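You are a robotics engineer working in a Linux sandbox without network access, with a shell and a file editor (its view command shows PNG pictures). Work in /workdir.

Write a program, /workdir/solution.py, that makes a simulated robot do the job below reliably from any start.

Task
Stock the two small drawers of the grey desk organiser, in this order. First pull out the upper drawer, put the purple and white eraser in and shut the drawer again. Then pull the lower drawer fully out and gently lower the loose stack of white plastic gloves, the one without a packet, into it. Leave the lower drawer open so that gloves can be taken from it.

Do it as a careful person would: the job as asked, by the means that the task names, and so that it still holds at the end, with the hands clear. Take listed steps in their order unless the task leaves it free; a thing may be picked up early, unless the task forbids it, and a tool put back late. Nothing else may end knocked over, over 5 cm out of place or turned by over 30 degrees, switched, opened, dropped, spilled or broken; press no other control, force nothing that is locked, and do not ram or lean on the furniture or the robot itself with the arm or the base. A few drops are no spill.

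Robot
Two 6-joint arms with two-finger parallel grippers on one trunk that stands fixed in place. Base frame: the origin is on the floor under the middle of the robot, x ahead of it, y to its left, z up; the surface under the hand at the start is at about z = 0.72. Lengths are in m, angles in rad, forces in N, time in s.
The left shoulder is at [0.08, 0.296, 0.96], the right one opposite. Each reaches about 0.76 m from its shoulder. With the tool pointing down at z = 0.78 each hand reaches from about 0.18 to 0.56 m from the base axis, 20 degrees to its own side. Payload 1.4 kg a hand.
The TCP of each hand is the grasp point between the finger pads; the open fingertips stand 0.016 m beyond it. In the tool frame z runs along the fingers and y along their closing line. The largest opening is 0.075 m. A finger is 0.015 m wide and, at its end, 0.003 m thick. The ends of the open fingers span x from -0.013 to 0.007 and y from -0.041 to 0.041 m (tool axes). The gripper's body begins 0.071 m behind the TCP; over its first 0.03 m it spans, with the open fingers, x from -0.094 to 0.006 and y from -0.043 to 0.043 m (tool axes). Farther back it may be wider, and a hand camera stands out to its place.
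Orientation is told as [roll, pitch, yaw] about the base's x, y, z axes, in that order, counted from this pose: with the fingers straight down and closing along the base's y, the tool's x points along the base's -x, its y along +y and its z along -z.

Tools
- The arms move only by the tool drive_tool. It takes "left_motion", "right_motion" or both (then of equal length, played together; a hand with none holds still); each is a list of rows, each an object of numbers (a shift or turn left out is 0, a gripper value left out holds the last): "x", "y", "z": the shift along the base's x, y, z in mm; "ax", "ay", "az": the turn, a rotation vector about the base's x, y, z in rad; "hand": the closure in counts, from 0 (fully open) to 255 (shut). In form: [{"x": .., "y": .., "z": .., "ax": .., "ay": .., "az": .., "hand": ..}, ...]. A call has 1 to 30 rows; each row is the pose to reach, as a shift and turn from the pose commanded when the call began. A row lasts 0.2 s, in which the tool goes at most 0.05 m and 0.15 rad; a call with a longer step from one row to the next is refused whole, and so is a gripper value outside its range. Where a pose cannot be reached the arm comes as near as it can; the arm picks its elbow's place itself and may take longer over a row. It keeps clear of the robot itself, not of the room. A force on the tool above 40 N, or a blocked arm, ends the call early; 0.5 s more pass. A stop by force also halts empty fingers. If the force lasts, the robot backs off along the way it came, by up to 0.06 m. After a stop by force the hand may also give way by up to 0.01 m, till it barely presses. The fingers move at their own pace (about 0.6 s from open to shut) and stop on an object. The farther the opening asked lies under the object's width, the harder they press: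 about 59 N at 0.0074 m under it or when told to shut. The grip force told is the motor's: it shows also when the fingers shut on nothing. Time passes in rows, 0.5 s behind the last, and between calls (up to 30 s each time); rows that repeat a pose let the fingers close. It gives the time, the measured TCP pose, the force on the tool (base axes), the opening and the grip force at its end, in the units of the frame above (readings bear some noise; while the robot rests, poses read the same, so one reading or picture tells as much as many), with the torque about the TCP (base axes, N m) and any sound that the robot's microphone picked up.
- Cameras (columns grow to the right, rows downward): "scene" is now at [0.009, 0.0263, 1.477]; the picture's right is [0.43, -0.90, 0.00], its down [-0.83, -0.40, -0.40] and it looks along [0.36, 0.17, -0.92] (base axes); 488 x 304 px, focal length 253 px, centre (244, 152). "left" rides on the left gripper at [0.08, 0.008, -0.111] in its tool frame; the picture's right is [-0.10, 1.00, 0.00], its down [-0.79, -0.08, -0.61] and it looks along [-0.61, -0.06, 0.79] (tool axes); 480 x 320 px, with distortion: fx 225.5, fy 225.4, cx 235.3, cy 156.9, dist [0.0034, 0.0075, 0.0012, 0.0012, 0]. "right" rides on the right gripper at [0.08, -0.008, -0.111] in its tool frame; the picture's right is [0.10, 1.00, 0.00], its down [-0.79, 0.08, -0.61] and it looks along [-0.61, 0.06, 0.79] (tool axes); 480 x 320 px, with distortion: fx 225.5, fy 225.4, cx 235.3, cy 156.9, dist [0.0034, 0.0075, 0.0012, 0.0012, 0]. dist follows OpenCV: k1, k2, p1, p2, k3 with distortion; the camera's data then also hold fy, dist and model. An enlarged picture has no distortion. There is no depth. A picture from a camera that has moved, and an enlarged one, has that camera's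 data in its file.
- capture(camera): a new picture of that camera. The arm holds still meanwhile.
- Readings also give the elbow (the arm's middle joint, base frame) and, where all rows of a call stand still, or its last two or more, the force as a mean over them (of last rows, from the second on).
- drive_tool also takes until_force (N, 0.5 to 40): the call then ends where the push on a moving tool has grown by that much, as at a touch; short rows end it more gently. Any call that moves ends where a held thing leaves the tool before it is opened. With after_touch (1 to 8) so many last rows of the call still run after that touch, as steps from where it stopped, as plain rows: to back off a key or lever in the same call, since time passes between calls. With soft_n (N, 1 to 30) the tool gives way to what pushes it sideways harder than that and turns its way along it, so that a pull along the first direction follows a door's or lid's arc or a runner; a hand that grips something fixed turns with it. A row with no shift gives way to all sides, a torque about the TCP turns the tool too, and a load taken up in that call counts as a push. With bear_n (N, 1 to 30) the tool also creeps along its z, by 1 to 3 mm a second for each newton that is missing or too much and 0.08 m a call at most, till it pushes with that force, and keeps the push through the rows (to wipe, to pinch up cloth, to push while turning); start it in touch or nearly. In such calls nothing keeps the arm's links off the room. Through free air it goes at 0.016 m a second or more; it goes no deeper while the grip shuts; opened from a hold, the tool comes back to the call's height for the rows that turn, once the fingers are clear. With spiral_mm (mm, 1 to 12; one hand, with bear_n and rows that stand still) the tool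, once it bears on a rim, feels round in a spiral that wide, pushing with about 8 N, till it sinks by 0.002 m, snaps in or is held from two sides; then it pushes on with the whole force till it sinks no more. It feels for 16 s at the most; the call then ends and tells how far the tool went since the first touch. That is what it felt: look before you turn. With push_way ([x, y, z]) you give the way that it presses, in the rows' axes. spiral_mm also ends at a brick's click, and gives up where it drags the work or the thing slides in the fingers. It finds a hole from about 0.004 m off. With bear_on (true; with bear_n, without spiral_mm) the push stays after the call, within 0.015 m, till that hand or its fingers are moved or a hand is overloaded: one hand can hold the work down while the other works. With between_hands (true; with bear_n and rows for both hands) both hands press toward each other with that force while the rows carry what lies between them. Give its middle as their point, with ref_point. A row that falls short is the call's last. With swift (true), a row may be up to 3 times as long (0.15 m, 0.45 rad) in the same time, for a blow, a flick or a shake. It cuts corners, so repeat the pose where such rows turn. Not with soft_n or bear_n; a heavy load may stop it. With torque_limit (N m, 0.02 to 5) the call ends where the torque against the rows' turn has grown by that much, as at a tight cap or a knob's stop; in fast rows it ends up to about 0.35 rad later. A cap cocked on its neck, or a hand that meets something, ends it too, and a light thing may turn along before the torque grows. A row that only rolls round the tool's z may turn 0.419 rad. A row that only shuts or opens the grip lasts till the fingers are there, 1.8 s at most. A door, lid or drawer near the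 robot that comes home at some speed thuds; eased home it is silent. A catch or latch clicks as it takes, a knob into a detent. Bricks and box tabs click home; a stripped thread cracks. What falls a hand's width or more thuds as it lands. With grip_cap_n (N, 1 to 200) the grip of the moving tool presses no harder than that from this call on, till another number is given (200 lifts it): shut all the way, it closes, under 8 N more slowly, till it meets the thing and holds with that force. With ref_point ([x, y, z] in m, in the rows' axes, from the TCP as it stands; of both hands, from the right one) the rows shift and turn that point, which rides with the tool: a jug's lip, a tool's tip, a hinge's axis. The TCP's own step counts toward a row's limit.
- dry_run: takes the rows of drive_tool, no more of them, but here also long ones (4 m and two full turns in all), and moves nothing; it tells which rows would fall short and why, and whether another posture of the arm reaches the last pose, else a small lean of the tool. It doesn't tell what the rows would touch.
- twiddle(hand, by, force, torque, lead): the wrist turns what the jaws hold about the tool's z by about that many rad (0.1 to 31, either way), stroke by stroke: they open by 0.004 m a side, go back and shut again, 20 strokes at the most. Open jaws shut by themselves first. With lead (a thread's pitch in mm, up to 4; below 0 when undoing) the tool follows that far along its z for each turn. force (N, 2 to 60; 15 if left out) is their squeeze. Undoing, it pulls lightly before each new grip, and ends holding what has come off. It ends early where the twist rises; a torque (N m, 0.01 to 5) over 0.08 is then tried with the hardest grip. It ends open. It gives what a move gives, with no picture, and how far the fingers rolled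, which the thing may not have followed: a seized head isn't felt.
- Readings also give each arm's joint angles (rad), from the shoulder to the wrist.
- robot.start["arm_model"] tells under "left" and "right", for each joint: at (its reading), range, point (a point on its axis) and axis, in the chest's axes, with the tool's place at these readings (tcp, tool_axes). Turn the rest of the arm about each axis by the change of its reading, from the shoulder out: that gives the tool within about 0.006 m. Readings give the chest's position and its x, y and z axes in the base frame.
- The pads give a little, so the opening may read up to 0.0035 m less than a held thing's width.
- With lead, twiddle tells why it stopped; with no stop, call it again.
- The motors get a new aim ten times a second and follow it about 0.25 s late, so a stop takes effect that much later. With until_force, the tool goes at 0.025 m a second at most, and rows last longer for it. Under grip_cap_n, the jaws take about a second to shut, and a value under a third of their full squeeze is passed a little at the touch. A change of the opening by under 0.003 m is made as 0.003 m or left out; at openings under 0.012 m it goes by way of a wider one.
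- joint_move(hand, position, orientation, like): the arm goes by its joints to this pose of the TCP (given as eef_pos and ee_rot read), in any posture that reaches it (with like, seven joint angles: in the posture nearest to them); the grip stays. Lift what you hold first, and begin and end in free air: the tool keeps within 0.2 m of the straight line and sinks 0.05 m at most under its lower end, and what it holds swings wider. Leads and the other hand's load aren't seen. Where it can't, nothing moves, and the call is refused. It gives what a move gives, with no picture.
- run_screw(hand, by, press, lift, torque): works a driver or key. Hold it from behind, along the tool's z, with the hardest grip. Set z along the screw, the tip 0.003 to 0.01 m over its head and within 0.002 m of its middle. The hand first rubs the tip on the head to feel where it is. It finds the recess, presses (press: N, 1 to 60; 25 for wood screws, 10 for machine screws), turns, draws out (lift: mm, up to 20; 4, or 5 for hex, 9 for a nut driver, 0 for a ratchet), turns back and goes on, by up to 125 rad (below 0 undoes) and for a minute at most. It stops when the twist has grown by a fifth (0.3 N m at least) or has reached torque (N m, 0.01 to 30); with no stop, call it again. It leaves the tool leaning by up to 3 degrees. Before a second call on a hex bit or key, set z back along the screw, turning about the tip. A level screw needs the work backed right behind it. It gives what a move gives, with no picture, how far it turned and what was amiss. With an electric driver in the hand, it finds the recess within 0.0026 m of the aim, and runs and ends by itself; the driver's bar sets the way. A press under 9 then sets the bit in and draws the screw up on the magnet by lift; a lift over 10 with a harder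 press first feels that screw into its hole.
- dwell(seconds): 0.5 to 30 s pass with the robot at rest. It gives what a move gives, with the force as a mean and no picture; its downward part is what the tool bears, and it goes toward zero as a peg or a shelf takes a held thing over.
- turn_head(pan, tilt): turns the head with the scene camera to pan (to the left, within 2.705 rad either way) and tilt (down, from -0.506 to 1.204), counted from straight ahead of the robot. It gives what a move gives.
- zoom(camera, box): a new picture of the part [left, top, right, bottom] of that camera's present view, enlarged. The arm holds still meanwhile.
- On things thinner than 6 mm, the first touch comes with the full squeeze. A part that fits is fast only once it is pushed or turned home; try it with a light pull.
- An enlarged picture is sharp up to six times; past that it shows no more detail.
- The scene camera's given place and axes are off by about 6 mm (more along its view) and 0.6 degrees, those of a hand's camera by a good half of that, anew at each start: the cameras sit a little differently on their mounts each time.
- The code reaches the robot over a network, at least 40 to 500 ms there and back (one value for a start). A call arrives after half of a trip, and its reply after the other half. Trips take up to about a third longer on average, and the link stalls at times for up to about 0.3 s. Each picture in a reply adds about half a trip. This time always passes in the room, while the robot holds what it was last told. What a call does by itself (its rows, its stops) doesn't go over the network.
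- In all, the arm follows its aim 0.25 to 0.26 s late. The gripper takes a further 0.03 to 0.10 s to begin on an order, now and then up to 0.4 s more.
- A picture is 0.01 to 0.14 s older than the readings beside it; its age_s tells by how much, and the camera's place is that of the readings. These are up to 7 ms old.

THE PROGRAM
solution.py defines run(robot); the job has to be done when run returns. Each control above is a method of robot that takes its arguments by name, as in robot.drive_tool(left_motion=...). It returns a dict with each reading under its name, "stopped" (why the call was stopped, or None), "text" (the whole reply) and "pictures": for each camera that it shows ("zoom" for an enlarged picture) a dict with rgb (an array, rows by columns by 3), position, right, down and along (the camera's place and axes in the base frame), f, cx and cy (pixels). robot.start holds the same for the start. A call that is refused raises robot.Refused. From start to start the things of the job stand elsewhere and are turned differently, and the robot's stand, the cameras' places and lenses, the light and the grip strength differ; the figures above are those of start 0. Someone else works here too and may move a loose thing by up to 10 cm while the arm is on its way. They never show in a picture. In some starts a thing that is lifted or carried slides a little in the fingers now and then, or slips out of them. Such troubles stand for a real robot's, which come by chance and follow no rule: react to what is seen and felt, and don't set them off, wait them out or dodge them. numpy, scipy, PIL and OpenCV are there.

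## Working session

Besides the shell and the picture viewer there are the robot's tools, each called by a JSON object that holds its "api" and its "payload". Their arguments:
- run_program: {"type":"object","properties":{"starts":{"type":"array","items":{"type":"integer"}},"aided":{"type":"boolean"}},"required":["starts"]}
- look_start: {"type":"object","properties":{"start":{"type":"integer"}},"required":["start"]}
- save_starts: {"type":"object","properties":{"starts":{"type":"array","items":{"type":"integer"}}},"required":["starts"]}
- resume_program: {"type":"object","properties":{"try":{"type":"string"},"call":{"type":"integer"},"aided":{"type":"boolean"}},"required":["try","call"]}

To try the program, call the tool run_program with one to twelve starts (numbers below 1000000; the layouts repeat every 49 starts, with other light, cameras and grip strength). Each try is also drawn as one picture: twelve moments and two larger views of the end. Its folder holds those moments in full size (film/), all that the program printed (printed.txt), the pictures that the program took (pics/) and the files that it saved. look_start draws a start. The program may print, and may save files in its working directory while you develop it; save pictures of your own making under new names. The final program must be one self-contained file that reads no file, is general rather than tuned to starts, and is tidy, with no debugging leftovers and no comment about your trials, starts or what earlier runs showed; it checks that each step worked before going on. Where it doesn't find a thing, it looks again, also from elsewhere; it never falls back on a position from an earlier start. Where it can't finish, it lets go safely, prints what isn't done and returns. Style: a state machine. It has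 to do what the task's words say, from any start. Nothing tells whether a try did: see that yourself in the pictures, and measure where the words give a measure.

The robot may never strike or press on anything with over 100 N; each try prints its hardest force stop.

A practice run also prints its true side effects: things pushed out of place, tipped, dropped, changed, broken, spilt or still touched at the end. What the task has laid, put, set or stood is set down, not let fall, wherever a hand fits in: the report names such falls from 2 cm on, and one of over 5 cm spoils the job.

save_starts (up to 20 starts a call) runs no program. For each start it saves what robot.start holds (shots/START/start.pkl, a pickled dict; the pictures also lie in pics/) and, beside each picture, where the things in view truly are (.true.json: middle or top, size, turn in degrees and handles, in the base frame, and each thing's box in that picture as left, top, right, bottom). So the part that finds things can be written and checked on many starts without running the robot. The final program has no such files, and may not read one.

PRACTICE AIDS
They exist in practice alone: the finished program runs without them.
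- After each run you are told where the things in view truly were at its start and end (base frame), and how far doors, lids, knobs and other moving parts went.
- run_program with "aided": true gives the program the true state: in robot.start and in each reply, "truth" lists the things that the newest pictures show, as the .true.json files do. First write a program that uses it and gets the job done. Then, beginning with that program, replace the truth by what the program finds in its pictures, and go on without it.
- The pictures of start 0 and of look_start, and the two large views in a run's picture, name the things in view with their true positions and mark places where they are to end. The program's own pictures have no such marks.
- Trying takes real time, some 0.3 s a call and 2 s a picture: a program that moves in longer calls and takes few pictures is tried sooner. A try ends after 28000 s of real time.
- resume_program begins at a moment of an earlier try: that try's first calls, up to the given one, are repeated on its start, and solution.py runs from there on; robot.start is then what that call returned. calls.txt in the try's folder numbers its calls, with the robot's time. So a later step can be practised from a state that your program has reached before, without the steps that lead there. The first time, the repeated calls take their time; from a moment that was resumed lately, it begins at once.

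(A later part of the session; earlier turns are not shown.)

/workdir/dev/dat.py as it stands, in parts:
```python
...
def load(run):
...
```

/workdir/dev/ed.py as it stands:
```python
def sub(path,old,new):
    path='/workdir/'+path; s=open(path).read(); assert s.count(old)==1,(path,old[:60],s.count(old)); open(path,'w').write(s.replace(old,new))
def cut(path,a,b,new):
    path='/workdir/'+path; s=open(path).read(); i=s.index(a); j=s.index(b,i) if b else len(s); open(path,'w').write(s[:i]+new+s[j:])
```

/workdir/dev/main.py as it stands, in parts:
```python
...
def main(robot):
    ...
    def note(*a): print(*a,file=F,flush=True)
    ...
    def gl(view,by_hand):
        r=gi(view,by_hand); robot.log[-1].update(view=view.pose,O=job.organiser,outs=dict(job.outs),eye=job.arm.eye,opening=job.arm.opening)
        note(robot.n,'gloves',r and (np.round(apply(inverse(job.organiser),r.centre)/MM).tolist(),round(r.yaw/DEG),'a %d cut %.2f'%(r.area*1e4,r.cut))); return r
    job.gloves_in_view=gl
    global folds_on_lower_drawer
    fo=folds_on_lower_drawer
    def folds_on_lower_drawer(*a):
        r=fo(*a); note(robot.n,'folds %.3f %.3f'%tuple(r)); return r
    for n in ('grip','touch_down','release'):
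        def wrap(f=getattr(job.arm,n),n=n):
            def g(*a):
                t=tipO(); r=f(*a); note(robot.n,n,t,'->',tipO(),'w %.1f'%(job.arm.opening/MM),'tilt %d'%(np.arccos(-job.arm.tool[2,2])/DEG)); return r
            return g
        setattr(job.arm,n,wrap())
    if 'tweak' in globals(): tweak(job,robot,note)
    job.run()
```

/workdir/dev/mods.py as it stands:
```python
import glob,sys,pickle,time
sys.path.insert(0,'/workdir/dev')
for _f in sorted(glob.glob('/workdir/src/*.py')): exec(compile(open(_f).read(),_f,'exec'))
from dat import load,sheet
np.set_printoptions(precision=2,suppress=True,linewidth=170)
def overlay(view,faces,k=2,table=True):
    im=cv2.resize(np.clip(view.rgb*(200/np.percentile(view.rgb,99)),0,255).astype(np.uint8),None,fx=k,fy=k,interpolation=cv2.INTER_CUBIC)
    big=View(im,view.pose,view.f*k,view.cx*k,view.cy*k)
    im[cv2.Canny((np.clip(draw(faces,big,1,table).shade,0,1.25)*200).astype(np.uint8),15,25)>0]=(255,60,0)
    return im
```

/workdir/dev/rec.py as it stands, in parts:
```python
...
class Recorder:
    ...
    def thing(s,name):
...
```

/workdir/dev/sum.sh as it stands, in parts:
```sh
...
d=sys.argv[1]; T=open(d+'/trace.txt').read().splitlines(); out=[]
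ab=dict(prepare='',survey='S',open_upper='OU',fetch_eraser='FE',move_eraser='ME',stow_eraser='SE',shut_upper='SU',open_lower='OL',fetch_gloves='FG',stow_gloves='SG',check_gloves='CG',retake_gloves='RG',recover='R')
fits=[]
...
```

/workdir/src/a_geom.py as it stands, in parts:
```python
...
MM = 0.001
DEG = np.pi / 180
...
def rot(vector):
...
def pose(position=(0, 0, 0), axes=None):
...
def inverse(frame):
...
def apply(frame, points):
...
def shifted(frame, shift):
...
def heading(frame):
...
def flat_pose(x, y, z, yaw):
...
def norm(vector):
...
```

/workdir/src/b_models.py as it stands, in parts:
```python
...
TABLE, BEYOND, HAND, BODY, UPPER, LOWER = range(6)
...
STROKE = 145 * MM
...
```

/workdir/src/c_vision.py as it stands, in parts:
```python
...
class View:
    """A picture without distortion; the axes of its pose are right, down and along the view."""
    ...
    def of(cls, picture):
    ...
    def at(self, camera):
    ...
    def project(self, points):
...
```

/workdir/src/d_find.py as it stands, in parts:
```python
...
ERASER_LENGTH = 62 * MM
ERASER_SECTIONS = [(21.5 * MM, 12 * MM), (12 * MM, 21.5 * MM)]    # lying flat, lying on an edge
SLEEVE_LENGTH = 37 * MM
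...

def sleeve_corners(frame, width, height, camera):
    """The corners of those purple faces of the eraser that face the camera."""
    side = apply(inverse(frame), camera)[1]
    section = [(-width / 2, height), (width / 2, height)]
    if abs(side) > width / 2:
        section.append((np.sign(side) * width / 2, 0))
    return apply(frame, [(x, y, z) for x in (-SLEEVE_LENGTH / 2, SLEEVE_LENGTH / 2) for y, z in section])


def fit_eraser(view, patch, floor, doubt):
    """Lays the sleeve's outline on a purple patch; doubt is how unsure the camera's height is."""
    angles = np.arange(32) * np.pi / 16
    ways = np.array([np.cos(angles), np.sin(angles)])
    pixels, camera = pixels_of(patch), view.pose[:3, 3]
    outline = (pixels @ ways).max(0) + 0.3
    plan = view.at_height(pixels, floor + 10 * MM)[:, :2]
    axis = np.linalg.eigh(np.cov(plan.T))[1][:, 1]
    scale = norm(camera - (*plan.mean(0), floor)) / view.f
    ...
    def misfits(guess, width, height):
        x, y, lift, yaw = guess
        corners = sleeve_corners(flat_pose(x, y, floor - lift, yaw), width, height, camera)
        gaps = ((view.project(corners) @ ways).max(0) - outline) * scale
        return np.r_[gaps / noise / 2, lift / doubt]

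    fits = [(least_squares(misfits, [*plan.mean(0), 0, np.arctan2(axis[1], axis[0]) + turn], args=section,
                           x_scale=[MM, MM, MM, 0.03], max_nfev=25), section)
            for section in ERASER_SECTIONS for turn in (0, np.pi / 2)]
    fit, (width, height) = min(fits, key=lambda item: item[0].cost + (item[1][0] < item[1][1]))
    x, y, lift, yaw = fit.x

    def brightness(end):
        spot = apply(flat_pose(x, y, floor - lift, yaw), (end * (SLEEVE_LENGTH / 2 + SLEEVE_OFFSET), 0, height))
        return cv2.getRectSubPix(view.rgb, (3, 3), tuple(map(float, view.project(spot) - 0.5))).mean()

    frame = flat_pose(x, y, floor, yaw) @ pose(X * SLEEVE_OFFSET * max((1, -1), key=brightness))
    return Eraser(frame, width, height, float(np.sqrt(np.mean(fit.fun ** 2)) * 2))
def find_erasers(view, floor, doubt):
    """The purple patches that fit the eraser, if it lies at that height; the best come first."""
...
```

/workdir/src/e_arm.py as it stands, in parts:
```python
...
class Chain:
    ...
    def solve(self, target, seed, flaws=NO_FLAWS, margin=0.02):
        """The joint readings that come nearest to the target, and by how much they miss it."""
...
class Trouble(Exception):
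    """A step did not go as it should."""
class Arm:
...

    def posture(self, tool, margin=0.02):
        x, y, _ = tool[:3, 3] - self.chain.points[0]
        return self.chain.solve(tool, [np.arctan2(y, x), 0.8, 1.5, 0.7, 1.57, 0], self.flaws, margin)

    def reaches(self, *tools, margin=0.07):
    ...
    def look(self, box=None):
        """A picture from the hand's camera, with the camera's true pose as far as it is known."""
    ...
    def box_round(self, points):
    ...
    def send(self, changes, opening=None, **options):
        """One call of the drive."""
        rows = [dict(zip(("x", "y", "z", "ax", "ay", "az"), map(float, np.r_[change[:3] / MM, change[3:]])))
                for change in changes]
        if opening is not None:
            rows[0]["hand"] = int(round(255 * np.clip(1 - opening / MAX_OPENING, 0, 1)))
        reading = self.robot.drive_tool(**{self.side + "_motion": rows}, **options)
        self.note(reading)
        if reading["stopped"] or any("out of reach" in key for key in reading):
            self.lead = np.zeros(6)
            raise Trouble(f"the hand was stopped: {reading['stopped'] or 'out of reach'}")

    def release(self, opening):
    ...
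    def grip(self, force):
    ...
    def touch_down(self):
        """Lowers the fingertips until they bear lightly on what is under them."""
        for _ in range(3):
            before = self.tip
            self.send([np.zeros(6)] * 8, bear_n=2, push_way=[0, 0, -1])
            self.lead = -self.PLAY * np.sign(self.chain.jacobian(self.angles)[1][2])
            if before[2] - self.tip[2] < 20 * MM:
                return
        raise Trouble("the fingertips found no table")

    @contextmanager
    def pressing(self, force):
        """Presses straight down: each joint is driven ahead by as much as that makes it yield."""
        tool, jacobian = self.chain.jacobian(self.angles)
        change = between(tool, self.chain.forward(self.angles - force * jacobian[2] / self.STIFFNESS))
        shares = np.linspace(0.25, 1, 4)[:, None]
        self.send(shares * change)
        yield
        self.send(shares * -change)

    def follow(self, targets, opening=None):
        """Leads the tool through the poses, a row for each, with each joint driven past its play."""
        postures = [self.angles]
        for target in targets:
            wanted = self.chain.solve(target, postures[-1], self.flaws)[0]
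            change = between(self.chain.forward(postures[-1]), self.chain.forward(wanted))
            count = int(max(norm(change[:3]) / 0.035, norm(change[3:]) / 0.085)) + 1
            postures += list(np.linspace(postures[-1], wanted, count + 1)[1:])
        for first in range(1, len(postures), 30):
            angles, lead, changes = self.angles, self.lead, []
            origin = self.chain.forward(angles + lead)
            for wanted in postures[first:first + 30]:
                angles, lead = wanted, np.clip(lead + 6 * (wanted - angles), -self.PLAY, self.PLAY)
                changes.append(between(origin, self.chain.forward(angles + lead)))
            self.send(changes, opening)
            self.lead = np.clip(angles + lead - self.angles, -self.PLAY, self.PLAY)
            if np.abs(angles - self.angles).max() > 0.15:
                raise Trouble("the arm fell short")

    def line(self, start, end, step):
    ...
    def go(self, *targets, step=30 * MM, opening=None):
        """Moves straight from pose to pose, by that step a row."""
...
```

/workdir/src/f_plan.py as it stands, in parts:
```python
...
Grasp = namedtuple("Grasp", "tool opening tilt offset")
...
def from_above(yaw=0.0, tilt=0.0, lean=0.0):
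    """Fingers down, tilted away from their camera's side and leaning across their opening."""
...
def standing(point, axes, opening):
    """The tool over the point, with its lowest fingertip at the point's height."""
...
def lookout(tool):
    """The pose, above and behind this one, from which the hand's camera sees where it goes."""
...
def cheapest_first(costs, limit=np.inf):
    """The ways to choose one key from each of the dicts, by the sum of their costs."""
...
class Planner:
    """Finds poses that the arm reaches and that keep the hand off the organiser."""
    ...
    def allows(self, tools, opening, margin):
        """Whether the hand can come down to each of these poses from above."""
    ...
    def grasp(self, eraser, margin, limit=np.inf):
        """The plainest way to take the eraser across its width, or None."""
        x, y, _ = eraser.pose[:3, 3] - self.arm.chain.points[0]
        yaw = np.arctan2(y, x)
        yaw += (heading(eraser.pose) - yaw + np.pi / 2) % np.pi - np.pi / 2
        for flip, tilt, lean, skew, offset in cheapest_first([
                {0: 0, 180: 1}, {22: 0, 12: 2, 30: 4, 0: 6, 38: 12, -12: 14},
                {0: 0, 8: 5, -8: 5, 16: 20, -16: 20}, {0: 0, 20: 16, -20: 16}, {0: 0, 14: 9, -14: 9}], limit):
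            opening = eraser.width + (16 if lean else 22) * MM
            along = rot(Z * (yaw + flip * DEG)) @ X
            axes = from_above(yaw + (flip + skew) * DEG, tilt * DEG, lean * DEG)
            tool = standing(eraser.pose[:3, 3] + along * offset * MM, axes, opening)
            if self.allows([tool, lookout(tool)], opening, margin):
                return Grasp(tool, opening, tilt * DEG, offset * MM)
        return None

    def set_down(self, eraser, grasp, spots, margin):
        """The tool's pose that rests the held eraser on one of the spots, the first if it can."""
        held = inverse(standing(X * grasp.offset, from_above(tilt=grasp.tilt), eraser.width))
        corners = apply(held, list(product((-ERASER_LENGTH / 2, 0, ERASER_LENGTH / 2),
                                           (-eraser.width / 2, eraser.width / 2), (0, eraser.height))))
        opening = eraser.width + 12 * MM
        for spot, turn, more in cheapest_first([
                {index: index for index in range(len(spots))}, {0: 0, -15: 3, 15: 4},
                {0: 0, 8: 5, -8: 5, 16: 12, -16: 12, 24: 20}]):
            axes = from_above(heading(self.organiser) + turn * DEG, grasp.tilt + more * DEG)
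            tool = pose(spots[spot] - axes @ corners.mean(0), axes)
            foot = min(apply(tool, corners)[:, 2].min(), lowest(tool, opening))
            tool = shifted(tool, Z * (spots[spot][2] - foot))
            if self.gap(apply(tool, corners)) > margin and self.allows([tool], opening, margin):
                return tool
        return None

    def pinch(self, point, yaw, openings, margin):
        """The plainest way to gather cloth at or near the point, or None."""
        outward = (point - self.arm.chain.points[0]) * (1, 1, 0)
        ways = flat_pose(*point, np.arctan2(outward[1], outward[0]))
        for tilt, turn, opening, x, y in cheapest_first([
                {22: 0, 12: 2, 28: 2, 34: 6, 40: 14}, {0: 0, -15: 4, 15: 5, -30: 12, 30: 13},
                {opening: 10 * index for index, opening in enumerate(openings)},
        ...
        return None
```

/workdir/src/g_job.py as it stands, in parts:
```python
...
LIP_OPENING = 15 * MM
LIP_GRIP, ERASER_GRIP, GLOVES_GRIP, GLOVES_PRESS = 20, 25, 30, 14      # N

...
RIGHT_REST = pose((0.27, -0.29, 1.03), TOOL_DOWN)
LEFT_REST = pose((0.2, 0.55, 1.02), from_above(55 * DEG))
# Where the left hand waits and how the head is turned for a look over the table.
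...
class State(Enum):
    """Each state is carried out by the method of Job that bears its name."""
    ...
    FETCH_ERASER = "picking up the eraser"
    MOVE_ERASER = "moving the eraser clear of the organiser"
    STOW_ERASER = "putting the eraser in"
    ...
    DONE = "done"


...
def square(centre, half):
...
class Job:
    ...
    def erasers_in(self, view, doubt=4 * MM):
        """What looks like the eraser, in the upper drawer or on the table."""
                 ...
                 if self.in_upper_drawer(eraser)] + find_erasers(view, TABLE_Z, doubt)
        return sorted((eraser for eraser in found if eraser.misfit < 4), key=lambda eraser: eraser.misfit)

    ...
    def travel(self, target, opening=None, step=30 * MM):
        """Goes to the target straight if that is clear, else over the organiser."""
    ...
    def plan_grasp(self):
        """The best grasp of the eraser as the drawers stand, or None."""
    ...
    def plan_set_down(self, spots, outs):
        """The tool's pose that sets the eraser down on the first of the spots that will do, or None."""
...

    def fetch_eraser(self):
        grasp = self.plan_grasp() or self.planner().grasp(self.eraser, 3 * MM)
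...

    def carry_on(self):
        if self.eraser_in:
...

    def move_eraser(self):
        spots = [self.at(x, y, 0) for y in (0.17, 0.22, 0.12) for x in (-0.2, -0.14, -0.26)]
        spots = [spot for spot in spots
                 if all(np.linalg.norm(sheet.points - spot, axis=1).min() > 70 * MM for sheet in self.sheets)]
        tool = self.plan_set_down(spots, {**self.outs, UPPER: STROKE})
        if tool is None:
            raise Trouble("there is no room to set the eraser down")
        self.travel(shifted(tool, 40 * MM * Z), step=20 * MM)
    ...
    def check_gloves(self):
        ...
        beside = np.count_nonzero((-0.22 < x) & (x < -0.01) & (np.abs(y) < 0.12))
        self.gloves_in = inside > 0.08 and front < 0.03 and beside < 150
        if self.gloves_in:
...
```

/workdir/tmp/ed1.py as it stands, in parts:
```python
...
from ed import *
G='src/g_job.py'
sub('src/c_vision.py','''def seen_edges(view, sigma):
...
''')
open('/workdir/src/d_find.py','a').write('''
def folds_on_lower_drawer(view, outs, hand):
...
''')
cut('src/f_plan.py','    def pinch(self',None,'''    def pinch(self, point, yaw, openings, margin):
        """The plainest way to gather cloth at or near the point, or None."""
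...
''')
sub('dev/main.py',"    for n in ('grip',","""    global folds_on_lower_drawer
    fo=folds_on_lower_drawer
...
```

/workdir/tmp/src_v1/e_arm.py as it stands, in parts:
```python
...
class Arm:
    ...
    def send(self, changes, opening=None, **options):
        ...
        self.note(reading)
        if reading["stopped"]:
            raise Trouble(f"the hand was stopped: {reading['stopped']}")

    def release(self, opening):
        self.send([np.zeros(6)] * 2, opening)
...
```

View /workdir/tmp/a.png

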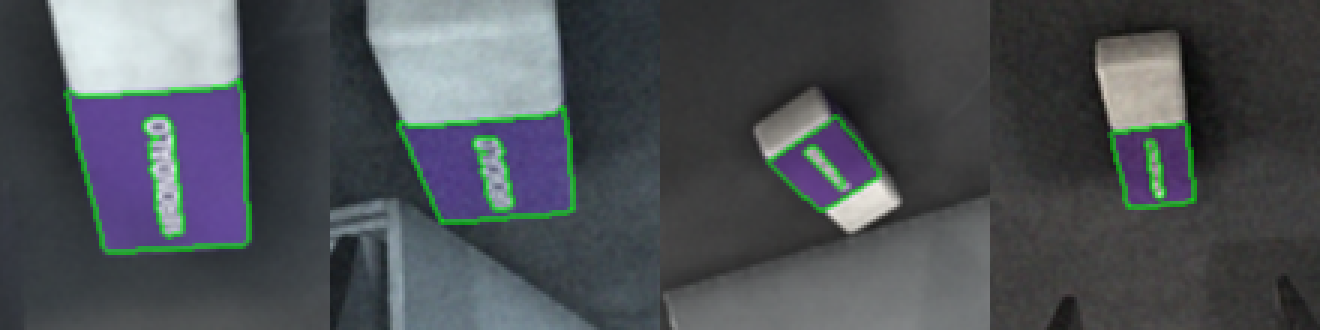

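```bash
cd /workdir; cat > tmp/ed2.py <<'EOF'
import sys; sys.path.insert(0,'/workdir/dev')
from ed import *
D='src/d_find.py'
cut(D,'def sleeve_corners','def fit_eraser','''def sleeve_corners(frame, width, height, camera):
    """The corners of the least and of the most that shows of the sleeve; a side seen askew may not."""
    eye = apply(inverse(frame), camera)
    shown = np.clip(4 * (abs(eye[1]) - width / 2) / norm(eye) - 1, 0, 1)
    least = [(-width / 2, height), (width / 2, height), (np.sign(eye[1]) * width / 2, height * (1 - shown))]
    most = list(product((-width / 2, width / 2), (0, height)))
    return [apply(frame, [(x, y, z) for x in (-SLEEVE_LENGTH / 2, SLEEVE_LENGTH / 2) for y, z in section])
            for section in (least, most)]


''')
sub(D,'''        corners = sleeve_corners(flat_pose(x, y, floor - lift, yaw), width, height, camera)
        gaps = ((view.project(corners) @ ways).max(0) - outline) * scale
''','''        least, most = ((view.project(corners) @ ways).max(0) for corners in
                       sleeve_corners(flat_pose(x, y, floor - lift, yaw), width, height, camera))
        gaps = (np.clip(outline, least, most) - outline) * scale
''')
EOF
python3 tmp/ed2.py; cat > dev/g4.py <<'EOF'
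from mods import *
n=0;M=[]
for d in sorted(glob.glob('/workdir/runs/01[78]_start*')):
    for e in pickle.load(open(d+'/log.pkl','rb')):
        if e.get('erasers'):
            o=e['erasers'][0]; r=find_erasers(View.of(e['pic']).at(e['view']),o['pose'][2,3],4*MM)[0]
            sh=norm(r.pose[:3,3]-o['pose'][:3,3])/MM; M.append((o['misfit'],r.misfit,sh))
            if sh>3.5 or r.misfit>1.8 or r.width<0.02: print(d[-11:],e['tag'],'%.1f -> %.1f shift %.1f w %d'%(o['misfit'],r.misfit,sh,r.width/MM))
print(len(M),np.percentile(M,[50,90,100],axis=0))
EOF
cd dev; python3 g4.py
```

```text
/017_start0 5 survey 0.8 -> 0.7 shift 0.5 w 12
/017_start0 6 survey 1.0 -> 0.9 shift 0.5 w 12
/017_start0 28 fetch_eraser 2.4 -> 0.3 shift 15.7 w 21
/017_start1 5 survey 1.6 -> 0.3 shift 4.8 w 21
/017_start1 6 survey 2.2 -> 0.2 shift 6.1 w 21
/017_start1 28 fetch_eraser 2.2 -> 0.3 shift 8.7 w 21
/017_start1 38 survey 2.0 -> 0.3 shift 5.4 w 21
/017_start1 40 fetch_eraser 1.8 -> 0.3 shift 5.3 w 21
017_start12 29 fetch_eraser 2.8 -> 0.2 shift 10.2 w 21
017_start16 5 survey 1.5 -> 0.7 shift 3.7 w 21
017_start16 6 survey 1.7 -> 0.4 shift 5.2 w 21
017_start16 13 fetch_eraser 3.2 -> 0.3 shift 9.7 w 21
017_start16 26 survey 1.5 -> 0.5 shift 3.8 w 21
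017_start16 27 survey 2.2 -> 0.4 shift 6.2 w 21
017_start16 47 fetch_eraser 2.9 -> 0.2 shift 10.0 w 21
017_start17 5 survey 1.5 -> 0.4 shift 3.9 w 21
017_start17 6 survey 2.1 -> 0.2 shift 5.8 w 21
017_start19 6 survey 1.7 -> 0.2 shift 3.9 w 21
017_start20 6 survey 2.3 -> 0.3 shift 4.9 w 21
017_start21 27 fetch_eraser 2.3 -> 0.4 shift 9.3 w 21
017_start26 13 fetch_eraser 2.7 -> 0.1 shift 79.9 w 21
017_start26 25 fetch_eraser 0.3 -> 0.2 shift 4.9 w 21
017_start26 39 survey 2.2 -> 0.5 shift 5.7 w 21
017_start26 57 fetch_eraser 2.2 -> 0.3 shift 11.1 w 21
/017_start4 5 survey 1.6 -> 0.4 shift 5.1 w 21
/017_start4 6 survey 2.6 -> 0.2 shift 9.4 w 21
/017_start4 28 fetch_eraser 2.1 -> 0.4 shift 8.3 w 21
/017_start4 37 survey 1.7 -> 0.5 shift 5.1 w 21
/017_start4 38 survey 2.6 -> 0.3 shift 8.8 w 21
/017_start4 40 fetch_eraser 2.0 -> 0.4 shift 8.0 w 21
/017_start7 28 fetch_eraser 2.5 -> 0.3 shift 12.5 w 21
/017_start7 30 fetch_eraser 0.7 -> 0.5 shift 5.0 w 21
/017_start7 35 fetch_eraser 0.5 -> 0.4 shift 4.8 w 21
018_start10 40 stow_eraser 2.2 -> 0.3 shift 8.8 w 21
018_start18 28 fetch_eraser 2.7 -> 0.4 shift 12.9 w 21
/018_start2 5 survey 1.5 -> 0.6 shift 3.9 w 21
/018_start2 6 survey 2.2 -> 0.2 shift 5.9 w 21
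/018_start2 28 fetch_eraser 2.2 -> 0.4 shift 8.9 w 21
018_start22 29 fetch_eraser 3.3 -> 0.2 shift 14.0 w 21
018_start22 40 stow_eraser 2.3 -> 0.3 shift 9.9 w 21
018_start27 5 survey 1.5 -> 0.5 shift 4.0 w 21
018_start27 6 survey 2.3 -> 0.1 shift 6.6 w 21
018_start27 41 stow_eraser 1.5 -> 0.4 shift 3.8 w 21
018_start29 6 survey 1.8 -> 0.3 shift 3.8 w 21
/018_start3 26 fetch_eraser 2.2 -> 0.4 shift 7.5 w 21
/018_start3 28 fetch_eraser 0.6 -> 0.3 shift 4.7 w 21
018_start44 28 fetch_eraser 2.5 -> 0.3 shift 16.5 w 21
018_start44 46 fetch_eraser 0.5 -> 0.2 shift 3.5 w 21
/018_start5 5 survey 1.4 -> 0.4 shift 4.5 w 21
/018_start5 6 survey 2.0 -> 0.3 shift 5.4 w 21
/018_start6 30 fetch_eraser 3.4 -> 0.3 shift 15.5 w 21
/018_start6 38 fetch_eraser 0.4 -> 0.2 shift 4.3 w 21
/018_start9 11 fetch_eraser 2.8 -> 0.5 shift 23.0 w 21
/018_start9 30 fetch_eraser 2.7 -> 0.6 shift 21.8 w 21
/018_start9 49 fetch_eraser 2.6 -> 0.6 shift 20.4 w 21
/018_start9 68 fetch_eraser 2.7 -> 0.7 shift 21.6 w 21
165 [[ 0.79  0.34  2.  ]
 [ 2.34  0.64  9.32]
 [ 3.43  1.34 79.88]]
```

```bash
cd /workdir; cat > tmp/ed3.py <<'EOF'
import sys; sys.path.insert(0,'/workdir/dev')
from ed import *
G='src/g_job.py'; P='src/f_plan.py'; A='src/e_arm.py'; D='src/d_find.py'
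sub(D,'item[0].cost + (item[1][0] < item[1][1])','item[0].cost + 3 * (item[1][0] < item[1][1])')
sub(D,'ERASER_SECTIONS = [(21.5 * MM, 12 * MM), (12 * MM, 21.5 * MM)]    # lying flat, lying on an edge','''ERASER_WIDTH = 21.5 * MM
ERASER_SECTIONS = [(ERASER_WIDTH, 12 * MM), (12 * MM, ERASER_WIDTH)]    # lying flat, lying on an edge''')
sub(G,'eraser.misfit < 4','eraser.misfit < 3')
sub(G,'LEFT_REST = pose((0.2, 0.55, 1.02), from_above(55 * DEG))','LEFT_REST = pose((0.21, 0.56, 1.02), from_above(55 * DEG, 12 * DEG))')
sub(A,'''        if reading["stopped"] or any("out of reach" in key for key in reading):
            self.lead = np.zeros(6)
            raise Trouble(f"the hand was stopped: {reading['stopped'] or 'out of reach'}")
''','''        if reading["stopped"]:
            self.lead = np.zeros(6)
            raise Trouble(reading["stopped"])
''')
sub(A,'wanted = self.chain.solve(target, postures[-1], self.flaws)[0]','wanted = self.chain.solve(target, postures[-1], self.flaws, 0.035)[0]')
sub(A,'> 0.15:\n                raise Trouble("the arm fell short")','> 0.1:\n                raise Trouble("the arm fell short")')
sub(A,'''    @contextmanager
''','''    def wipe(self, shift, force):
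        """Draws the fingertips along what they stand on, bearing on it."""
        shares = np.linspace(0, 1, int(norm(shift) / (6 * MM)) + 2)
        self.send([np.r_[shift * share, 0, 0, 0] for share in np.r_[0, 0, 0, shares]],
                  bear_n=force, push_way=[0, 0, -1])

    @contextmanager
''')
sub(P,'''                {0: 0, 8: 5, -8: 5, 16: 20, -16: 20}, {0: 0, 20: 16, -20: 16}, {0: 0, 14: 9, -14: 9}], limit):
            opening = eraser.width + (16 if lean else 22) * MM
''','''                {0: 0, 8: 5, -8: 5, 16: 20, -16: 20}, {0: 0, 20: 16, -20: 16}, {0: 0, 14: 9, -14: 9}], limit):
            opening = ERASER_WIDTH + (16 if lean else 22) * MM + abs(skew) * 0.4 * MM
''')
sub(P,'''        x, y, _ = eraser.pose[:3, 3] - self.arm.chain.points[0]
        yaw = np.arctan2(y, x)
''','''        yaw = self.arm.bearing(eraser.pose[:3, 3])
''')
sub(P,'''        outward = (point - self.arm.chain.points[0]) * (1, 1, 0)
        ways = flat_pose(*point, np.arctan2(outward[1], outward[0]))
''','''        ways = flat_pose(*point, self.arm.bearing(point))
''')
sub(A,'''    def posture(self, tool, margin=0.02):
        x, y, _ = tool[:3, 3] - self.chain.points[0]
        return self.chain.solve(tool, [np.arctan2(y, x), 0.8, 1.5, 0.7, 1.57, 0], self.flaws, margin)
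''','''    def bearing(self, point):
        """The way from the shoulder to the point, seen from above."""
        x, y, _ = point - self.chain.points[0]
        return np.arctan2(y, x)

    def posture(self, tool, margin=0.02):
        return self.chain.solve(tool, [self.bearing(tool[:3, 3]), 0.8, 1.5, 0.7, 1.57, 0], self.flaws, margin)
''')
sub(P,'''    def set_down(''','''    def touch(self, eraser, drag, margin):
        """The plainest pose that sets the shut fingertips on the eraser, to drag it so far, or None."""
        for tilt, roll, turn, offset in cheapest_first([
                {22: 0, 34: 2, 45: 5, 55: 9, 64: 15}, {0: 0, -45: 3, 45: 3, -90: 5, 90: 5},
                {0: 0, -15: 3, 15: 3, -30: 8, 30: 8}, {0: 0, 18: 6, -18: 6}]):
            axes = from_above(self.arm.bearing(eraser.pose[:3, 3]) + turn * DEG, tilt * DEG) @ rot(Z * roll * DEG)
            tool = standing(apply(eraser.pose, (offset * MM, 0, eraser.height)), axes, 0.0)
            if self.allows([tool, lookout(tool), shifted(tool, drag / 2), shifted(tool, drag)], 0.0, margin):
                return Grasp(tool, 0.0, tilt * DEG, offset * MM)
        return None

    def set_down(''')
sub(G,'''    MOVE_ERASER =''','''    DRAG_ERASER = "drawing the eraser nearer"
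    MOVE_ERASER =''')
cut(G,'    def fetch_eraser','    def carry_on','''    def approach_eraser(self, grasp):
        """Comes down to the eraser, aiming anew by two looks; gives the tool's pose on it."""
        tool = grasp.tool
        self.travel(lookout(tool), max(grasp.opening, 40 * MM))
        for half, height in ((0.14, 28 * MM), (0.07, 7 * MM)):
            expected = self.eraser.pose
            seen = self.erasers_in(self.arm.look(self.arm.box_round(square(expected[:3, 3], half))))
            if not seen:
                raise Trouble("the eraser is no longer where it was")
            self.eraser = seen[0]
            shift = self.eraser.pose[:3, 3] - expected[:3, 3]
            turn = (heading(self.eraser.pose) - heading(expected) + np.pi / 2) % np.pi - np.pi / 2
            if norm(shift) > 16 * MM or abs(turn) > 12 * DEG:
                self.arm.go(lookout(tool))
                return None
            tool = flat_pose(*self.eraser.pose[:3, 3], turn) @ pose(-expected[:3, 3]) @ tool
            self.arm.go(shifted(tool, height * Z), step=height / 2, opening=grasp.opening)
        self.arm.touch_down()
        return tool

    def fetch_eraser(self):
        grasp = self.plan_grasp()
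        if grasp is None:
            return State.DRAG_ERASER
        tool = self.approach_eraser(grasp)
        if tool is None:
            return State.CHOOSE
        width = self.arm.grip(ERASER_GRIP)
        sections = [section for section in ERASER_SECTIONS if abs(section[0] - width) < 3.5 * MM]
        if not sections:
            raise Trouble("the fingers missed the eraser")
        self.eraser = self.eraser._replace(width=sections[0][0], height=sections[0][1])
        self.grasp = grasp._replace(tool=tool)
        self.arm.shift(30 * MM * Z, 10 * MM)
        return self.carry_on()

    def drag_eraser(self):
        """Where the fingers can't get round the eraser, their tips draw it into the open."""
        drag = self.free_spots()[0] - self.eraser.pose[:3, 3]
        drag *= min(1, 120 * MM / norm(drag))
        planner = self.planner()
        grasp = planner.touch(self.eraser, drag, 10 * MM) or planner.touch(self.eraser, drag, 3 * MM)
        if grasp is None:
            raise Trouble("the eraser lies out of reach")
        if self.approach_eraser(grasp) is None:
            return State.CHOOSE
        self.arm.wipe(drag, ERASER_PRESS)
        self.arm.shift(60 * MM * Z, 15 * MM)
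        return State.SURVEY

    def free_spots(self):
        """Places on the table beside the drawers' way that are clear of the gloves and the packet."""
        spots = [self.at(x, y, 0) for y in (0.17, 0.22, 0.12) for x in (-0.2, -0.14, -0.26)]
        return sorted(spots, key=lambda spot: any(np.linalg.norm(sheet.points - spot, axis=1).min() < 70 * MM
                                                  for sheet in self.sheets))

''')
cut(G,"        spots = [self.at(x, y, 0) for y in (0.17, 0.22, 0.12) for x in (-0.2, -0.14, -0.26)]\n        spots = [spot","        if tool is None:\n            raise Trouble(\"there is no","        tool = self.plan_set_down(self.free_spots(), {**self.outs, UPPER: STROKE})\n")
sub(G,'LIP_GRIP, ERASER_GRIP, GLOVES_GRIP, GLOVES_PRESS = 20, 25, 30, 14      # N','''LIP_GRIP, ERASER_GRIP, GLOVES_GRIP = 20, 25, 30     # N
ERASER_PRESS, GLOVES_PRESS = 4, 14                  # N''')
sub(G,'front < 0.03','front < 0.05')
sub('dev/sum.sh',"recover='R'","recover='R',drag_eraser='DE'")
sub('dev/main.py',"('grip','touch_down','release')","('grip','touch_down','release','wipe')")
EOF
python3 tmp/ed3.py; cat > dev/tw1.py <<'EOF'
def tweak(job,robot,note):
    # always drag, twice, then stop
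    n=[0]
    def choose():
        e=robot.thing('eraser'); note('eraser truth',e and (e['centre'],e['yaw']))
        n[0]+=1
        return State.DRAG_ERASER if n[0]<3 and job.eraser else State.DONE
    job.choose=choose
    t=Planner.touch
    def touch(s,*a):
        g=t(s,*a); note('touch',a[1]/MM,g and (round(g.tilt/DEG),round(g.offset/MM),np.round(g.tool[:3,1],2))); return g
    Planner.touch=touch
EOF
dev/build.sh dev/rec.py dev/tw1.py dev/main.py
```

```text
1689 solution.py
```

{"api": "run_program", "payload": {"starts": [9,18,26], "aided": true}}

```text
start 9: the program ran to its end; ended at 92 s after 41 calls; force stops 0; side effects: none; picture: runs/019_start9/film.png
truly, at the start (base frame, m): upper organiser drawer middle [0.695, 0.138, 0.789], slid to 0.0 (shut 0.0, open 0.145); eraser middle [0.673, 0.246, 0.726], turned -62.0 degrees; lower organiser drawer middle [0.695, 0.138, 0.739], slid to 0.0 (shut 0.0, open 0.145); loose stack of plastic gloves middle [0.453, -0.071, 0.723], its own corners [[0.386, -0.128, 0.722], [0.518, -0.131, 0.723], [0.509, 0.009, 0.723], [0.378, -0.011, 0.722]], 100% lying open
truly, at the end (base frame, m): upper organiser drawer middle [0.695, 0.138, 0.789], slid to 0.0 (shut 0.0, open 0.145); eraser middle [0.667, 0.241, 0.726], turned -68.0 degrees; lower organiser drawer middle [0.695, 0.138, 0.739], slid to 0.0 (shut 0.0, open 0.145); loose stack of plastic gloves middle [0.453, -0.071, 0.723], its own corners [[0.386, -0.128, 0.722], [0.518, -0.131, 0.723], [0.509, 0.009, 0.723], [0.378, -0.011, 0.722]], 100% lying open
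truly, parts that move: upper organiser drawer slides from 0 (shut) to 145 (open) mm: 0 at the start, 0 to 0 on the way, 0 at the end; lower organiser drawer slides from 0 (shut) to 145 (open) mm: 0 at the start, 0 to 0 on the way, 0 at the end
Trouble while drawing the eraser nearer: stopped in row 25 (left hand): the arm was blocked (hand on something outside); the commanded pose is now the measured one.
Trouble while drawing the eraser nearer: stopped in row 24 (left hand): the arm was blocked (hand on something outside); the commanded pose is now the measured one.
Done: the eraser is in the shut upper drawer and the gloves are in the open lower one.

start 18: the program ran to its end; ended at 76 s after 41 calls; force stops 0; side effects: none; picture: runs/019_start18/film.png
truly, at the start (base frame, m): upper organiser drawer middle [0.695, 0.138, 0.789], slid to 0.0 (shut 0.0, open 0.145); eraser middle [0.624, 0.392, 0.726], turned -42.0 degrees; lower organiser drawer middle [0.695, 0.138, 0.739], slid to 0.0 (shut 0.0, open 0.145); loose stack of plastic gloves middle [0.453, -0.071, 0.723], its own corners [[0.386, -0.128, 0.722], [0.518, -0.131, 0.723], [0.509, 0.009, 0.723], [0.378, -0.011, 0.722]], 100% lying open
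truly, at the end (base frame, m): upper organiser drawer middle [0.695, 0.138, 0.789], slid to 0.0 (shut 0.0, open 0.145); eraser middle [0.439, 0.314, 0.726], turned -41.0 degrees; lower organiser drawer middle [0.695, 0.138, 0.739], slid to 0.0 (shut 0.0, open 0.145); loose stack of plastic gloves middle [0.453, -0.071, 0.723], its own corners [[0.386, -0.128, 0.722], [0.518, -0.131, 0.723], [0.509, 0.009, 0.723], [0.378, -0.011, 0.722]], 100% lying open
truly, parts that move: upper organiser drawer slides from 0 (shut) to 145 (open) mm: 0 at the start, 0 to 0 on the way, 0 at the end; lower organiser drawer slides from 0 (shut) to 145 (open) mm: 0 at the start, 0 to 0 on the way, 0 at the end
Trouble while drawing the eraser nearer: the arm fell short.
Trouble while drawing the eraser nearer: the arm fell short.
Done: the eraser is in the shut upper drawer and the gloves are in the open lower one.

start 26: the program ran to its end; ended at 74 s after 41 calls; force stops 0; side effects: none; picture: runs/019_start26/film.png
truly, at the start (base frame, m): upper organiser drawer middle [0.645, 0.188, 0.789], slid to 0.0 (shut 0.0, open 0.145); eraser middle [0.523, 0.276, 0.726], turned 162.0 degrees; upper drawer top [0.646, 0.188, 0.778], turned -90.0 degrees; lower organiser drawer middle [0.645, 0.188, 0.739], slid to 0.0 (shut 0.0, open 0.145); loose stack of plastic gloves middle [0.403, -0.021, 0.723], its own corners [[0.336, -0.078, 0.722], [0.469, -0.08, 0.723], [0.459, 0.059, 0.723], [0.328, 0.039, 0.722]], 100% lying open; pen middle [0.588, -0.415, 0.725], turned -84.0 degrees; pen middle [0.618, -0.41, 0.725], turned -94.0 degrees; marker pen middle [0.653, -0.42, 0.729], turned -87.0 degrees; glue stick middle [0.7, -0.372, 0.768], turned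 -70.0 degrees; antiseptic tube middle [0.75, -0.455, 0.776], turned -120.0 degrees; lid middle [0.81, -0.445, 0.81], turned -130.0 degrees
truly, at the end (base frame, m): upper organiser drawer middle [0.645, 0.188, 0.789], slid to 0.0 (shut 0.0, open 0.145); eraser middle [0.379, 0.352, 0.726], turned 163.0 degrees; lower organiser drawer middle [0.645, 0.188, 0.739], slid to 0.0 (shut 0.0, open 0.145); loose stack of plastic gloves middle [0.403, -0.021, 0.723], its own corners [[0.336, -0.078, 0.722], [0.469, -0.08, 0.723], [0.459, 0.059, 0.723], [0.328, 0.039, 0.722]], 100% lying open; packet of large gloves middle [0.511, 0.592, 0.723], its own corners [[0.397, 0.5, 0.721], [0.513, 0.505, 0.72], [0.513, 0.68, 0.72], [0.399, 0.684, 0.726]], 75% lying open
truly, parts that move: upper organiser drawer slides from 0 (shut) to 145 (open) mm: 0 at the start, 0 to 0 on the way, 0 at the end; lower organiser drawer slides from 0 (shut) to 145 (open) mm: 0 at the start, 0 to 0 on the way, 0 at the end
Trouble while drawing the eraser nearer: the arm fell short.
Trouble while drawing the eraser nearer: the arm fell short.
Done: the eraser is in the shut upper drawer and the gloves are in the open lower one.
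```

```bash
cd /workdir; for s in 9 18 26; do echo "-- $s"; grep -vE "gloves|fit |prepare" runs/019_start$s/trace.txt | cut -c1-140; done
```

```text
-- 9
== survey call 1 t 3.7
5 erasers [([68, 108, 0], 117, 22, 'mis 0.8')]
6 erasers [([69, 108, 0], 118, 22, 'mis 0.7')]
eraser truth ([0.673, 0.246, 0.726], -62.0)
== drag_eraser call 9 t 16.8
touch [-117.1   26.3    0. ] (34, 0, array([-0.5,  0.8, -0.4]))
11 erasers [([73, 101, 0], 120, 22, 'mis 0.2')]
13 erasers [([72, 97, 0], 118, 22, 'mis 0.4')]
15 touch_down [71.4 94.  21.8] -> [75.3 93.4 17.7] w 0.0 tilt 34
  call 16 drive_tool stopped in row 25 (left hand): the arm was blocked (hand on something outside); the commanded pose is now the measured 
!! Trouble('stopped in row 25 (left hand): the arm was blocked (hand on something outside); the commanded pose is now the measured one')
== recover call 16 t 39.2
18 release [ 26.7 101.6   6.4] -> [29.2 96.9 10.3] w 14.7 tilt 51
== survey call 19 t 43.6
24 erasers [([54, 106, 0], 115, 22, 'mis 1.0')]
25 erasers [([53, 105, 0], 116, 22, 'mis 0.8')]
eraser truth ([0.654, 0.242, 0.731], -64.0)
== drag_eraser call 25 t 53.1
touch [-116.4   29.     0. ] (34, 0, array([-0.5,  0.8, -0.4]))
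27 erasers [([53, 95, 0], 117, 12, 'mis 0.4')]
29 erasers [([52, 93, 0], -64, 12, 'mis 0.4')]
31 touch_down [55.4 92.8 28.1] -> [60.8 91.4 27.3] w 0.0 tilt 36
  call 32 drive_tool stopped in row 24 (left hand): the arm was blocked (hand on something outside); the commanded pose is now the measured 
!! Trouble('stopped in row 24 (left hand): the arm was blocked (hand on something outside); the commanded pose is now the measured one')
== recover call 32 t 76.0
34 release [  7.6 105.6   5.7] -> [ 10.2 101.2   9.9] w 14.7 tilt 51
== survey call 35 t 80.4
40 erasers [([63, 103, 0], 111, 22, 'mis 1.1')]
41 erasers [([62, 103, 0], 112, 22, 'mis 0.7')]
eraser truth ([0.667, 0.241, 0.726], -68.0)
-- 18
== survey call 1 t 3.8
5 erasers [([23, 256, 0], 142, 22, 'mis 0.9')]
6 erasers [([24, 256, 0], 139, 22, 'mis 0.7')]
eraser truth ([0.624, 0.392, 0.726], -42.0)
== drag_eraser call 9 t 15.4
touch [-111.8  -43.6    0. ] (22, 0, array([-0.2,  1. ,  0. ]))
11 erasers [([18, 256, 0], 138, 22, 'mis 0.2')]
13 erasers [([17, 255, 0], 138, 22, 'mis 0.2')]
15 touch_down [ 15.4 253.8  17.7] -> [ 18.9 254.1  14.6] w 0.0 tilt 22
16 wipe [ 18.9 254.1  14.6] -> [-21.4 223.2  12.8] w 0.0 tilt 36
!! Trouble('the arm fell short')
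== recover call 17 t 35.9
19 release [-87.8 212.8  26.2] -> [-89.4 212.   26.9] w 34.0 tilt 22
== survey call 20 t 40.3
24 erasers [([-72, 214, 0], 143, 22, 'mis 1.1')]
25 erasers [([-73, 214, 0], 140, 22, 'mis 0.7')]
eraser truth ([0.529, 0.35, 0.726], -41.0)
== drag_eraser call 25 t 45.4
touch [-113.2  -39.7    0. ] (22, 0, array([-0.1,  1. ,  0. ]))
27 erasers [([-78, 213, 0], 138, 22, 'mis 0.2')]
29 erasers [([-79, 214, 0], 138, 22, 'mis 0.1')]
31 touch_down [-76.9 212.9  21.2] -> [-76. 213.  14.] w 0.0 tilt 22
32 wipe [-76. 213.  14.] -> [-116.5  182.5   12.7] w 0.0 tilt 36
!! Trouble('the arm fell short')
== recover call 33 t 65.0
35 release [-184.3  176.9   36.8] -> [-184.1  176.7   37.6] w 34.0 tilt 23
== survey call 36 t 69.2
40 erasers [([-163, 179, 0], 135, 22, 'mis 1.2')]
41 erasers [([-163, 179, 0], 139, 22, 'mis 0.9')]
eraser truth ([0.439, 0.314, 0.726], -41.0)
-- 26
== survey call 1 t 2.6
5 erasers [([-34, 90, 0], 164, 22, 'mis 0.5')]
6 erasers [([-35, 91, 0], 162, 22, 'mis 0.4')]
eraser truth ([0.523, 0.276, 0.726], 162.0)
== drag_eraser call 9 t 13.9
touch [-108.5   51.2    0. ] (22, 0, array([-0.6,  0.7, -0.3]))
11 erasers [([-36, 91, 0], 162, 22, 'mis 0.3')]
13 erasers [([-36, 91, 0], 161, 22, 'mis 0.1')]
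15 touch_down [-34.   89.   21.5] -> [-30.3  88.7  14.4] w 0.0 tilt 23
16 wipe [-30.3  88.7  14.4] -> [-72.7 133.5  12.9] w 0.0 tilt 36
!! Trouble('the arm fell short')
== recover call 17 t 33.5
19 release [-133.1  139.8   36.5] -> [-132.4  140.2   37.7] w 34.0 tilt 23
== survey call 20 t 37.8
24 erasers [([-122, 137, 0], 163, 22, 'mis 0.7')]
25 erasers [([-124, 137, 0], 164, 22, 'mis 0.4')]
eraser truth ([0.434, 0.322, 0.726], 162.0)
== drag_eraser call 25 t 43.4
touch [-76.7  32.6   0. ] (22, 0, array([-0.1,  1. ,  0. ]))
27 erasers [([-124, 135, 0], 160, 22, 'mis 0.2')]
29 erasers [([-124, 135, 0], 161, 22, 'mis 0.2')]
31 touch_down [-125.2  135.4   20. ] -> [-123.5  135.7   14.7] w 0.0 tilt 22
32 wipe [-123.5  135.7   14.7] -> [-145.8  166.8   14.7] w 0.0 tilt 32
!! Trouble('the arm fell short')
== recover call 33 t 62.5
35 release [-196.7  168.5   53.5] -> [-196.2  169.    53.8] w 34.0 tilt 22
== survey call 36 t 66.8
40 erasers [([-178, 168, 0], 168, 22, 'mis 0.8')]
41 erasers [([-177, 169, 0], 165, 22, 'mis 1.2')]
eraser truth ([0.379, 0.352, 0.726], 163.0)
```

```bash
cd /workdir; cat > tmp/ed4.py <<'EOF'
import sys; sys.path.insert(0,'/workdir/dev')
from ed import *
G='src/g_job.py'; P='src/f_plan.py'; A='src/e_arm.py'
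cut(A,'    def wipe(','    @contextmanager','')
sub(G,'''        self.arm.wipe(drag, ERASER_PRESS)
''','''        start = shifted(self.arm.tool, -4 * MM * Z)
        self.arm.go(start, shifted(start, drag), step=6 * MM)
''')
sub(G,'''LIP_GRIP, ERASER_GRIP, GLOVES_GRIP = 20, 25, 30     # N
ERASER_PRESS, GLOVES_PRESS = 4, 14                  # N''','LIP_GRIP, ERASER_GRIP, GLOVES_GRIP, GLOVES_PRESS = 20, 25, 30, 14      # N')
sub(P,'''            tool = standing(apply(eraser.pose, (offset * MM, 0, eraser.height)), axes, 0.0)
''','''            tool = standing(apply(eraser.pose, (offset * MM, 0, eraser.height)) + behind, axes, 0.0)
''')
sub(P,'''        for tilt, roll, turn, offset in''','''        behind = drag / norm(drag) * -8 * MM      # so that it doesn't roll over
        for tilt, roll, turn, offset in''')
sub(P,'{0: 0, 20: 16, -20: 16}, {0: 0, 14: 9, -14: 9}], limit):','{0: 0, 20: 16, -20: 16, 40: 30, -40: 30},\n                {0: 0, 14: 9, -14: 9}], limit):')
sub(P,'abs(skew) * 0.4 * MM','skew ** 2 * 0.017 * MM')
sub('dev/main.py',",'wipe')",")")
EOF
python3 tmp/ed4.py; cat >> dev/tw1.py <<'EOF'
    sh=job.arm.shift
    def shift(*a):
        note('  before lift tip',apply(inverse(job.organiser),job.arm.tip)/MM,'tilt',np.arccos(-job.arm.tool[2,2])/DEG,'F',robot.last['left_wrist_force']); sh(*a)
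    job.arm.shift=shift
EOF
dev/build.sh dev/rec.py dev/tw1.py dev/main.py
```

```text
1689 solution.py
```

{"api": "run_program", "payload": {"starts": [9,13], "aided": true}}

```text
start 9: the program ran to its end; ended at 79 s after 35 calls; force stops 0; side effects: none; picture: runs/020_start9/film.png
truly, at the start (base frame, m): upper organiser drawer middle [0.695, 0.138, 0.789], slid to 0.0 (shut 0.0, open 0.145); eraser middle [0.673, 0.246, 0.726], turned -62.0 degrees; lower organiser drawer middle [0.695, 0.138, 0.739], slid to 0.0 (shut 0.0, open 0.145); loose stack of plastic gloves middle [0.453, -0.071, 0.723], its own corners [[0.386, -0.128, 0.722], [0.518, -0.131, 0.723], [0.509, 0.009, 0.723], [0.378, -0.011, 0.722]], 100% lying open
truly, at the end (base frame, m): upper organiser drawer middle [0.695, 0.138, 0.789], slid to 0.0 (shut 0.0, open 0.145); eraser middle [0.474, 0.282, 0.726], turned -62.0 degrees; lower organiser drawer middle [0.695, 0.138, 0.739], slid to 0.0 (shut 0.0, open 0.145); loose stack of plastic gloves middle [0.453, -0.071, 0.723], its own corners [[0.386, -0.128, 0.722], [0.518, -0.131, 0.723], [0.509, 0.009, 0.723], [0.378, -0.011, 0.722]], 100% lying open
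truly, parts that move: upper organiser drawer slides from 0 (shut) to 145 (open) mm: 0 at the start, 0 to 0 on the way, 0 at the end; lower organiser drawer slides from 0 (shut) to 145 (open) mm: 0 at the start, 0 to 0 on the way, 0 at the end
Done: the eraser is in the shut upper drawer and the gloves are in the open lower one.

start 13: the program ran to its end; ended at 68 s after 35 calls; force stops 0; side effects: none; picture: runs/020_start13/film.png
truly, at the start (base frame, m): upper organiser drawer middle [0.645, 0.238, 0.789], slid to 0.0 (shut 0.0, open 0.145); eraser middle [0.457, 0.438, 0.726], turned -58.0 degrees; lower organiser drawer middle [0.645, 0.238, 0.739], slid to 0.0 (shut 0.0, open 0.145); loose stack of plastic gloves middle [0.403, 0.029, 0.723], its own corners [[0.336, -0.028, 0.722], [0.469, -0.03, 0.723], [0.459, 0.109, 0.723], [0.328, 0.089, 0.722]], 100% lying open; pen middle [0.588, -0.365, 0.725], turned -84.0 degrees; pen middle [0.618, -0.36, 0.725], turned -94.0 degrees; marker pen middle [0.653, -0.37, 0.729], turned -87.0 degrees; glue stick middle [0.7, -0.322, 0.768], turned -70.0 degrees; antiseptic tube middle [0.75, -0.405, 0.776], turned -120.0 degrees; lid middle [0.81, -0.395, 0.81], turned -130.0 degrees; pill bottle middle [0.81, -0.395, 0.768], turned -130.0 degrees
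truly, at the end (base frame, m): upper organiser drawer middle [0.645, 0.238, 0.789], slid to 0.0 (shut 0.0, open 0.145); eraser middle [0.377, 0.413, 0.726], turned -59.0 degrees; lower organiser drawer middle [0.645, 0.238, 0.739], slid to 0.0 (shut 0.0, open 0.145); loose stack of plastic gloves middle [0.403, 0.029, 0.723], its own corners [[0.336, -0.028, 0.722], [0.469, -0.03, 0.723], [0.459, 0.109, 0.723], [0.328, 0.089, 0.722]], 100% lying open; packet of large gloves middle [0.511, 0.642, 0.723], its own corners [[0.397, 0.55, 0.721], [0.513, 0.555, 0.72], [0.513, 0.73, 0.72], [0.399, 0.734, 0.726]], 75% lying open; pen middle [0.588, -0.365, 0.725], turned -84.0 degrees
truly, parts that move: upper organiser drawer slides from 0 (shut) to 145 (open) mm: 0 at the start, 0 to 0 on the way, 0 at the end; lower organiser drawer slides from 0 (shut) to 145 (open) mm: 0 at the start, 0 to 0 on the way, 0 at the end
Done: the eraser is in the shut upper drawer and the gloves are in the open lower one.
```

```bash
cd /workdir; for s in 9 13; do echo "-- $s"; grep -vE "gloves|fit |prepare|erasers|survey" runs/020_start$s/trace.txt | cut -c1-140; done
```

```text
-- 9
eraser truth ([0.673, 0.246, 0.726], -62.0)
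== drag_eraser call 9 t 16.9
touch [-117.1   26.3    0. ] (34, 0, array([-0.5,  0.8, -0.4]))
15 touch_down [82.4 92.1 26. ] -> [86.2 91.6 18.2] w 0.0 tilt 35
  before lift tip [-20.5 113.4  16.7] tilt 37.77751856170305 F [5.9, -1.4, -1.2]
eraser truth ([0.567, 0.26, 0.726], -62.0)
== drag_eraser call 22 t 47.7
touch [-115.3   33.4    0. ] (22, 0, array([0.1, 1. , 0. ]))
28 touch_down [-27.8 112.7  22.2] -> [-27.8 112.6  16.7] w 0.0 tilt 22
  before lift tip [-122.8  141.2   15.3] tilt 26.351799754564997 F [3.8, -0.1, -0.4]
eraser truth ([0.474, 0.282, 0.726], -62.0)
-- 13
eraser truth ([0.457, 0.438, 0.726], -58.0)
== drag_eraser call 9 t 15.2
touch [-98.6 -30.4   0. ] (22, 0, array([-0.3,  0.9,  0. ]))
15 touch_down [-90.6 205.1  22.8] -> [-88.8 205.4  12.8] w 0.0 tilt 22
  before lift tip [-167.1  183.2   14. ] tilt 27.248890762716144 F [2.7, 0.7, 1.5]
eraser truth ([0.382, 0.413, 0.726], -59.0)
== drag_eraser call 22 t 40.0
touch [-25.5  -7.9   0. ] (22, 0, array([-0.3,  0.9,  0. ]))
28 touch_down [-171.7  182.8   19.6] -> [-169.4  183.6   12.7] w 0.0 tilt 22
  before lift tip [-175.7  183.1   14.1] tilt 25.972837149960405 F [2.9, 0.4, 0.0]
eraser truth ([0.377, 0.413, 0.726], -59.0)
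```

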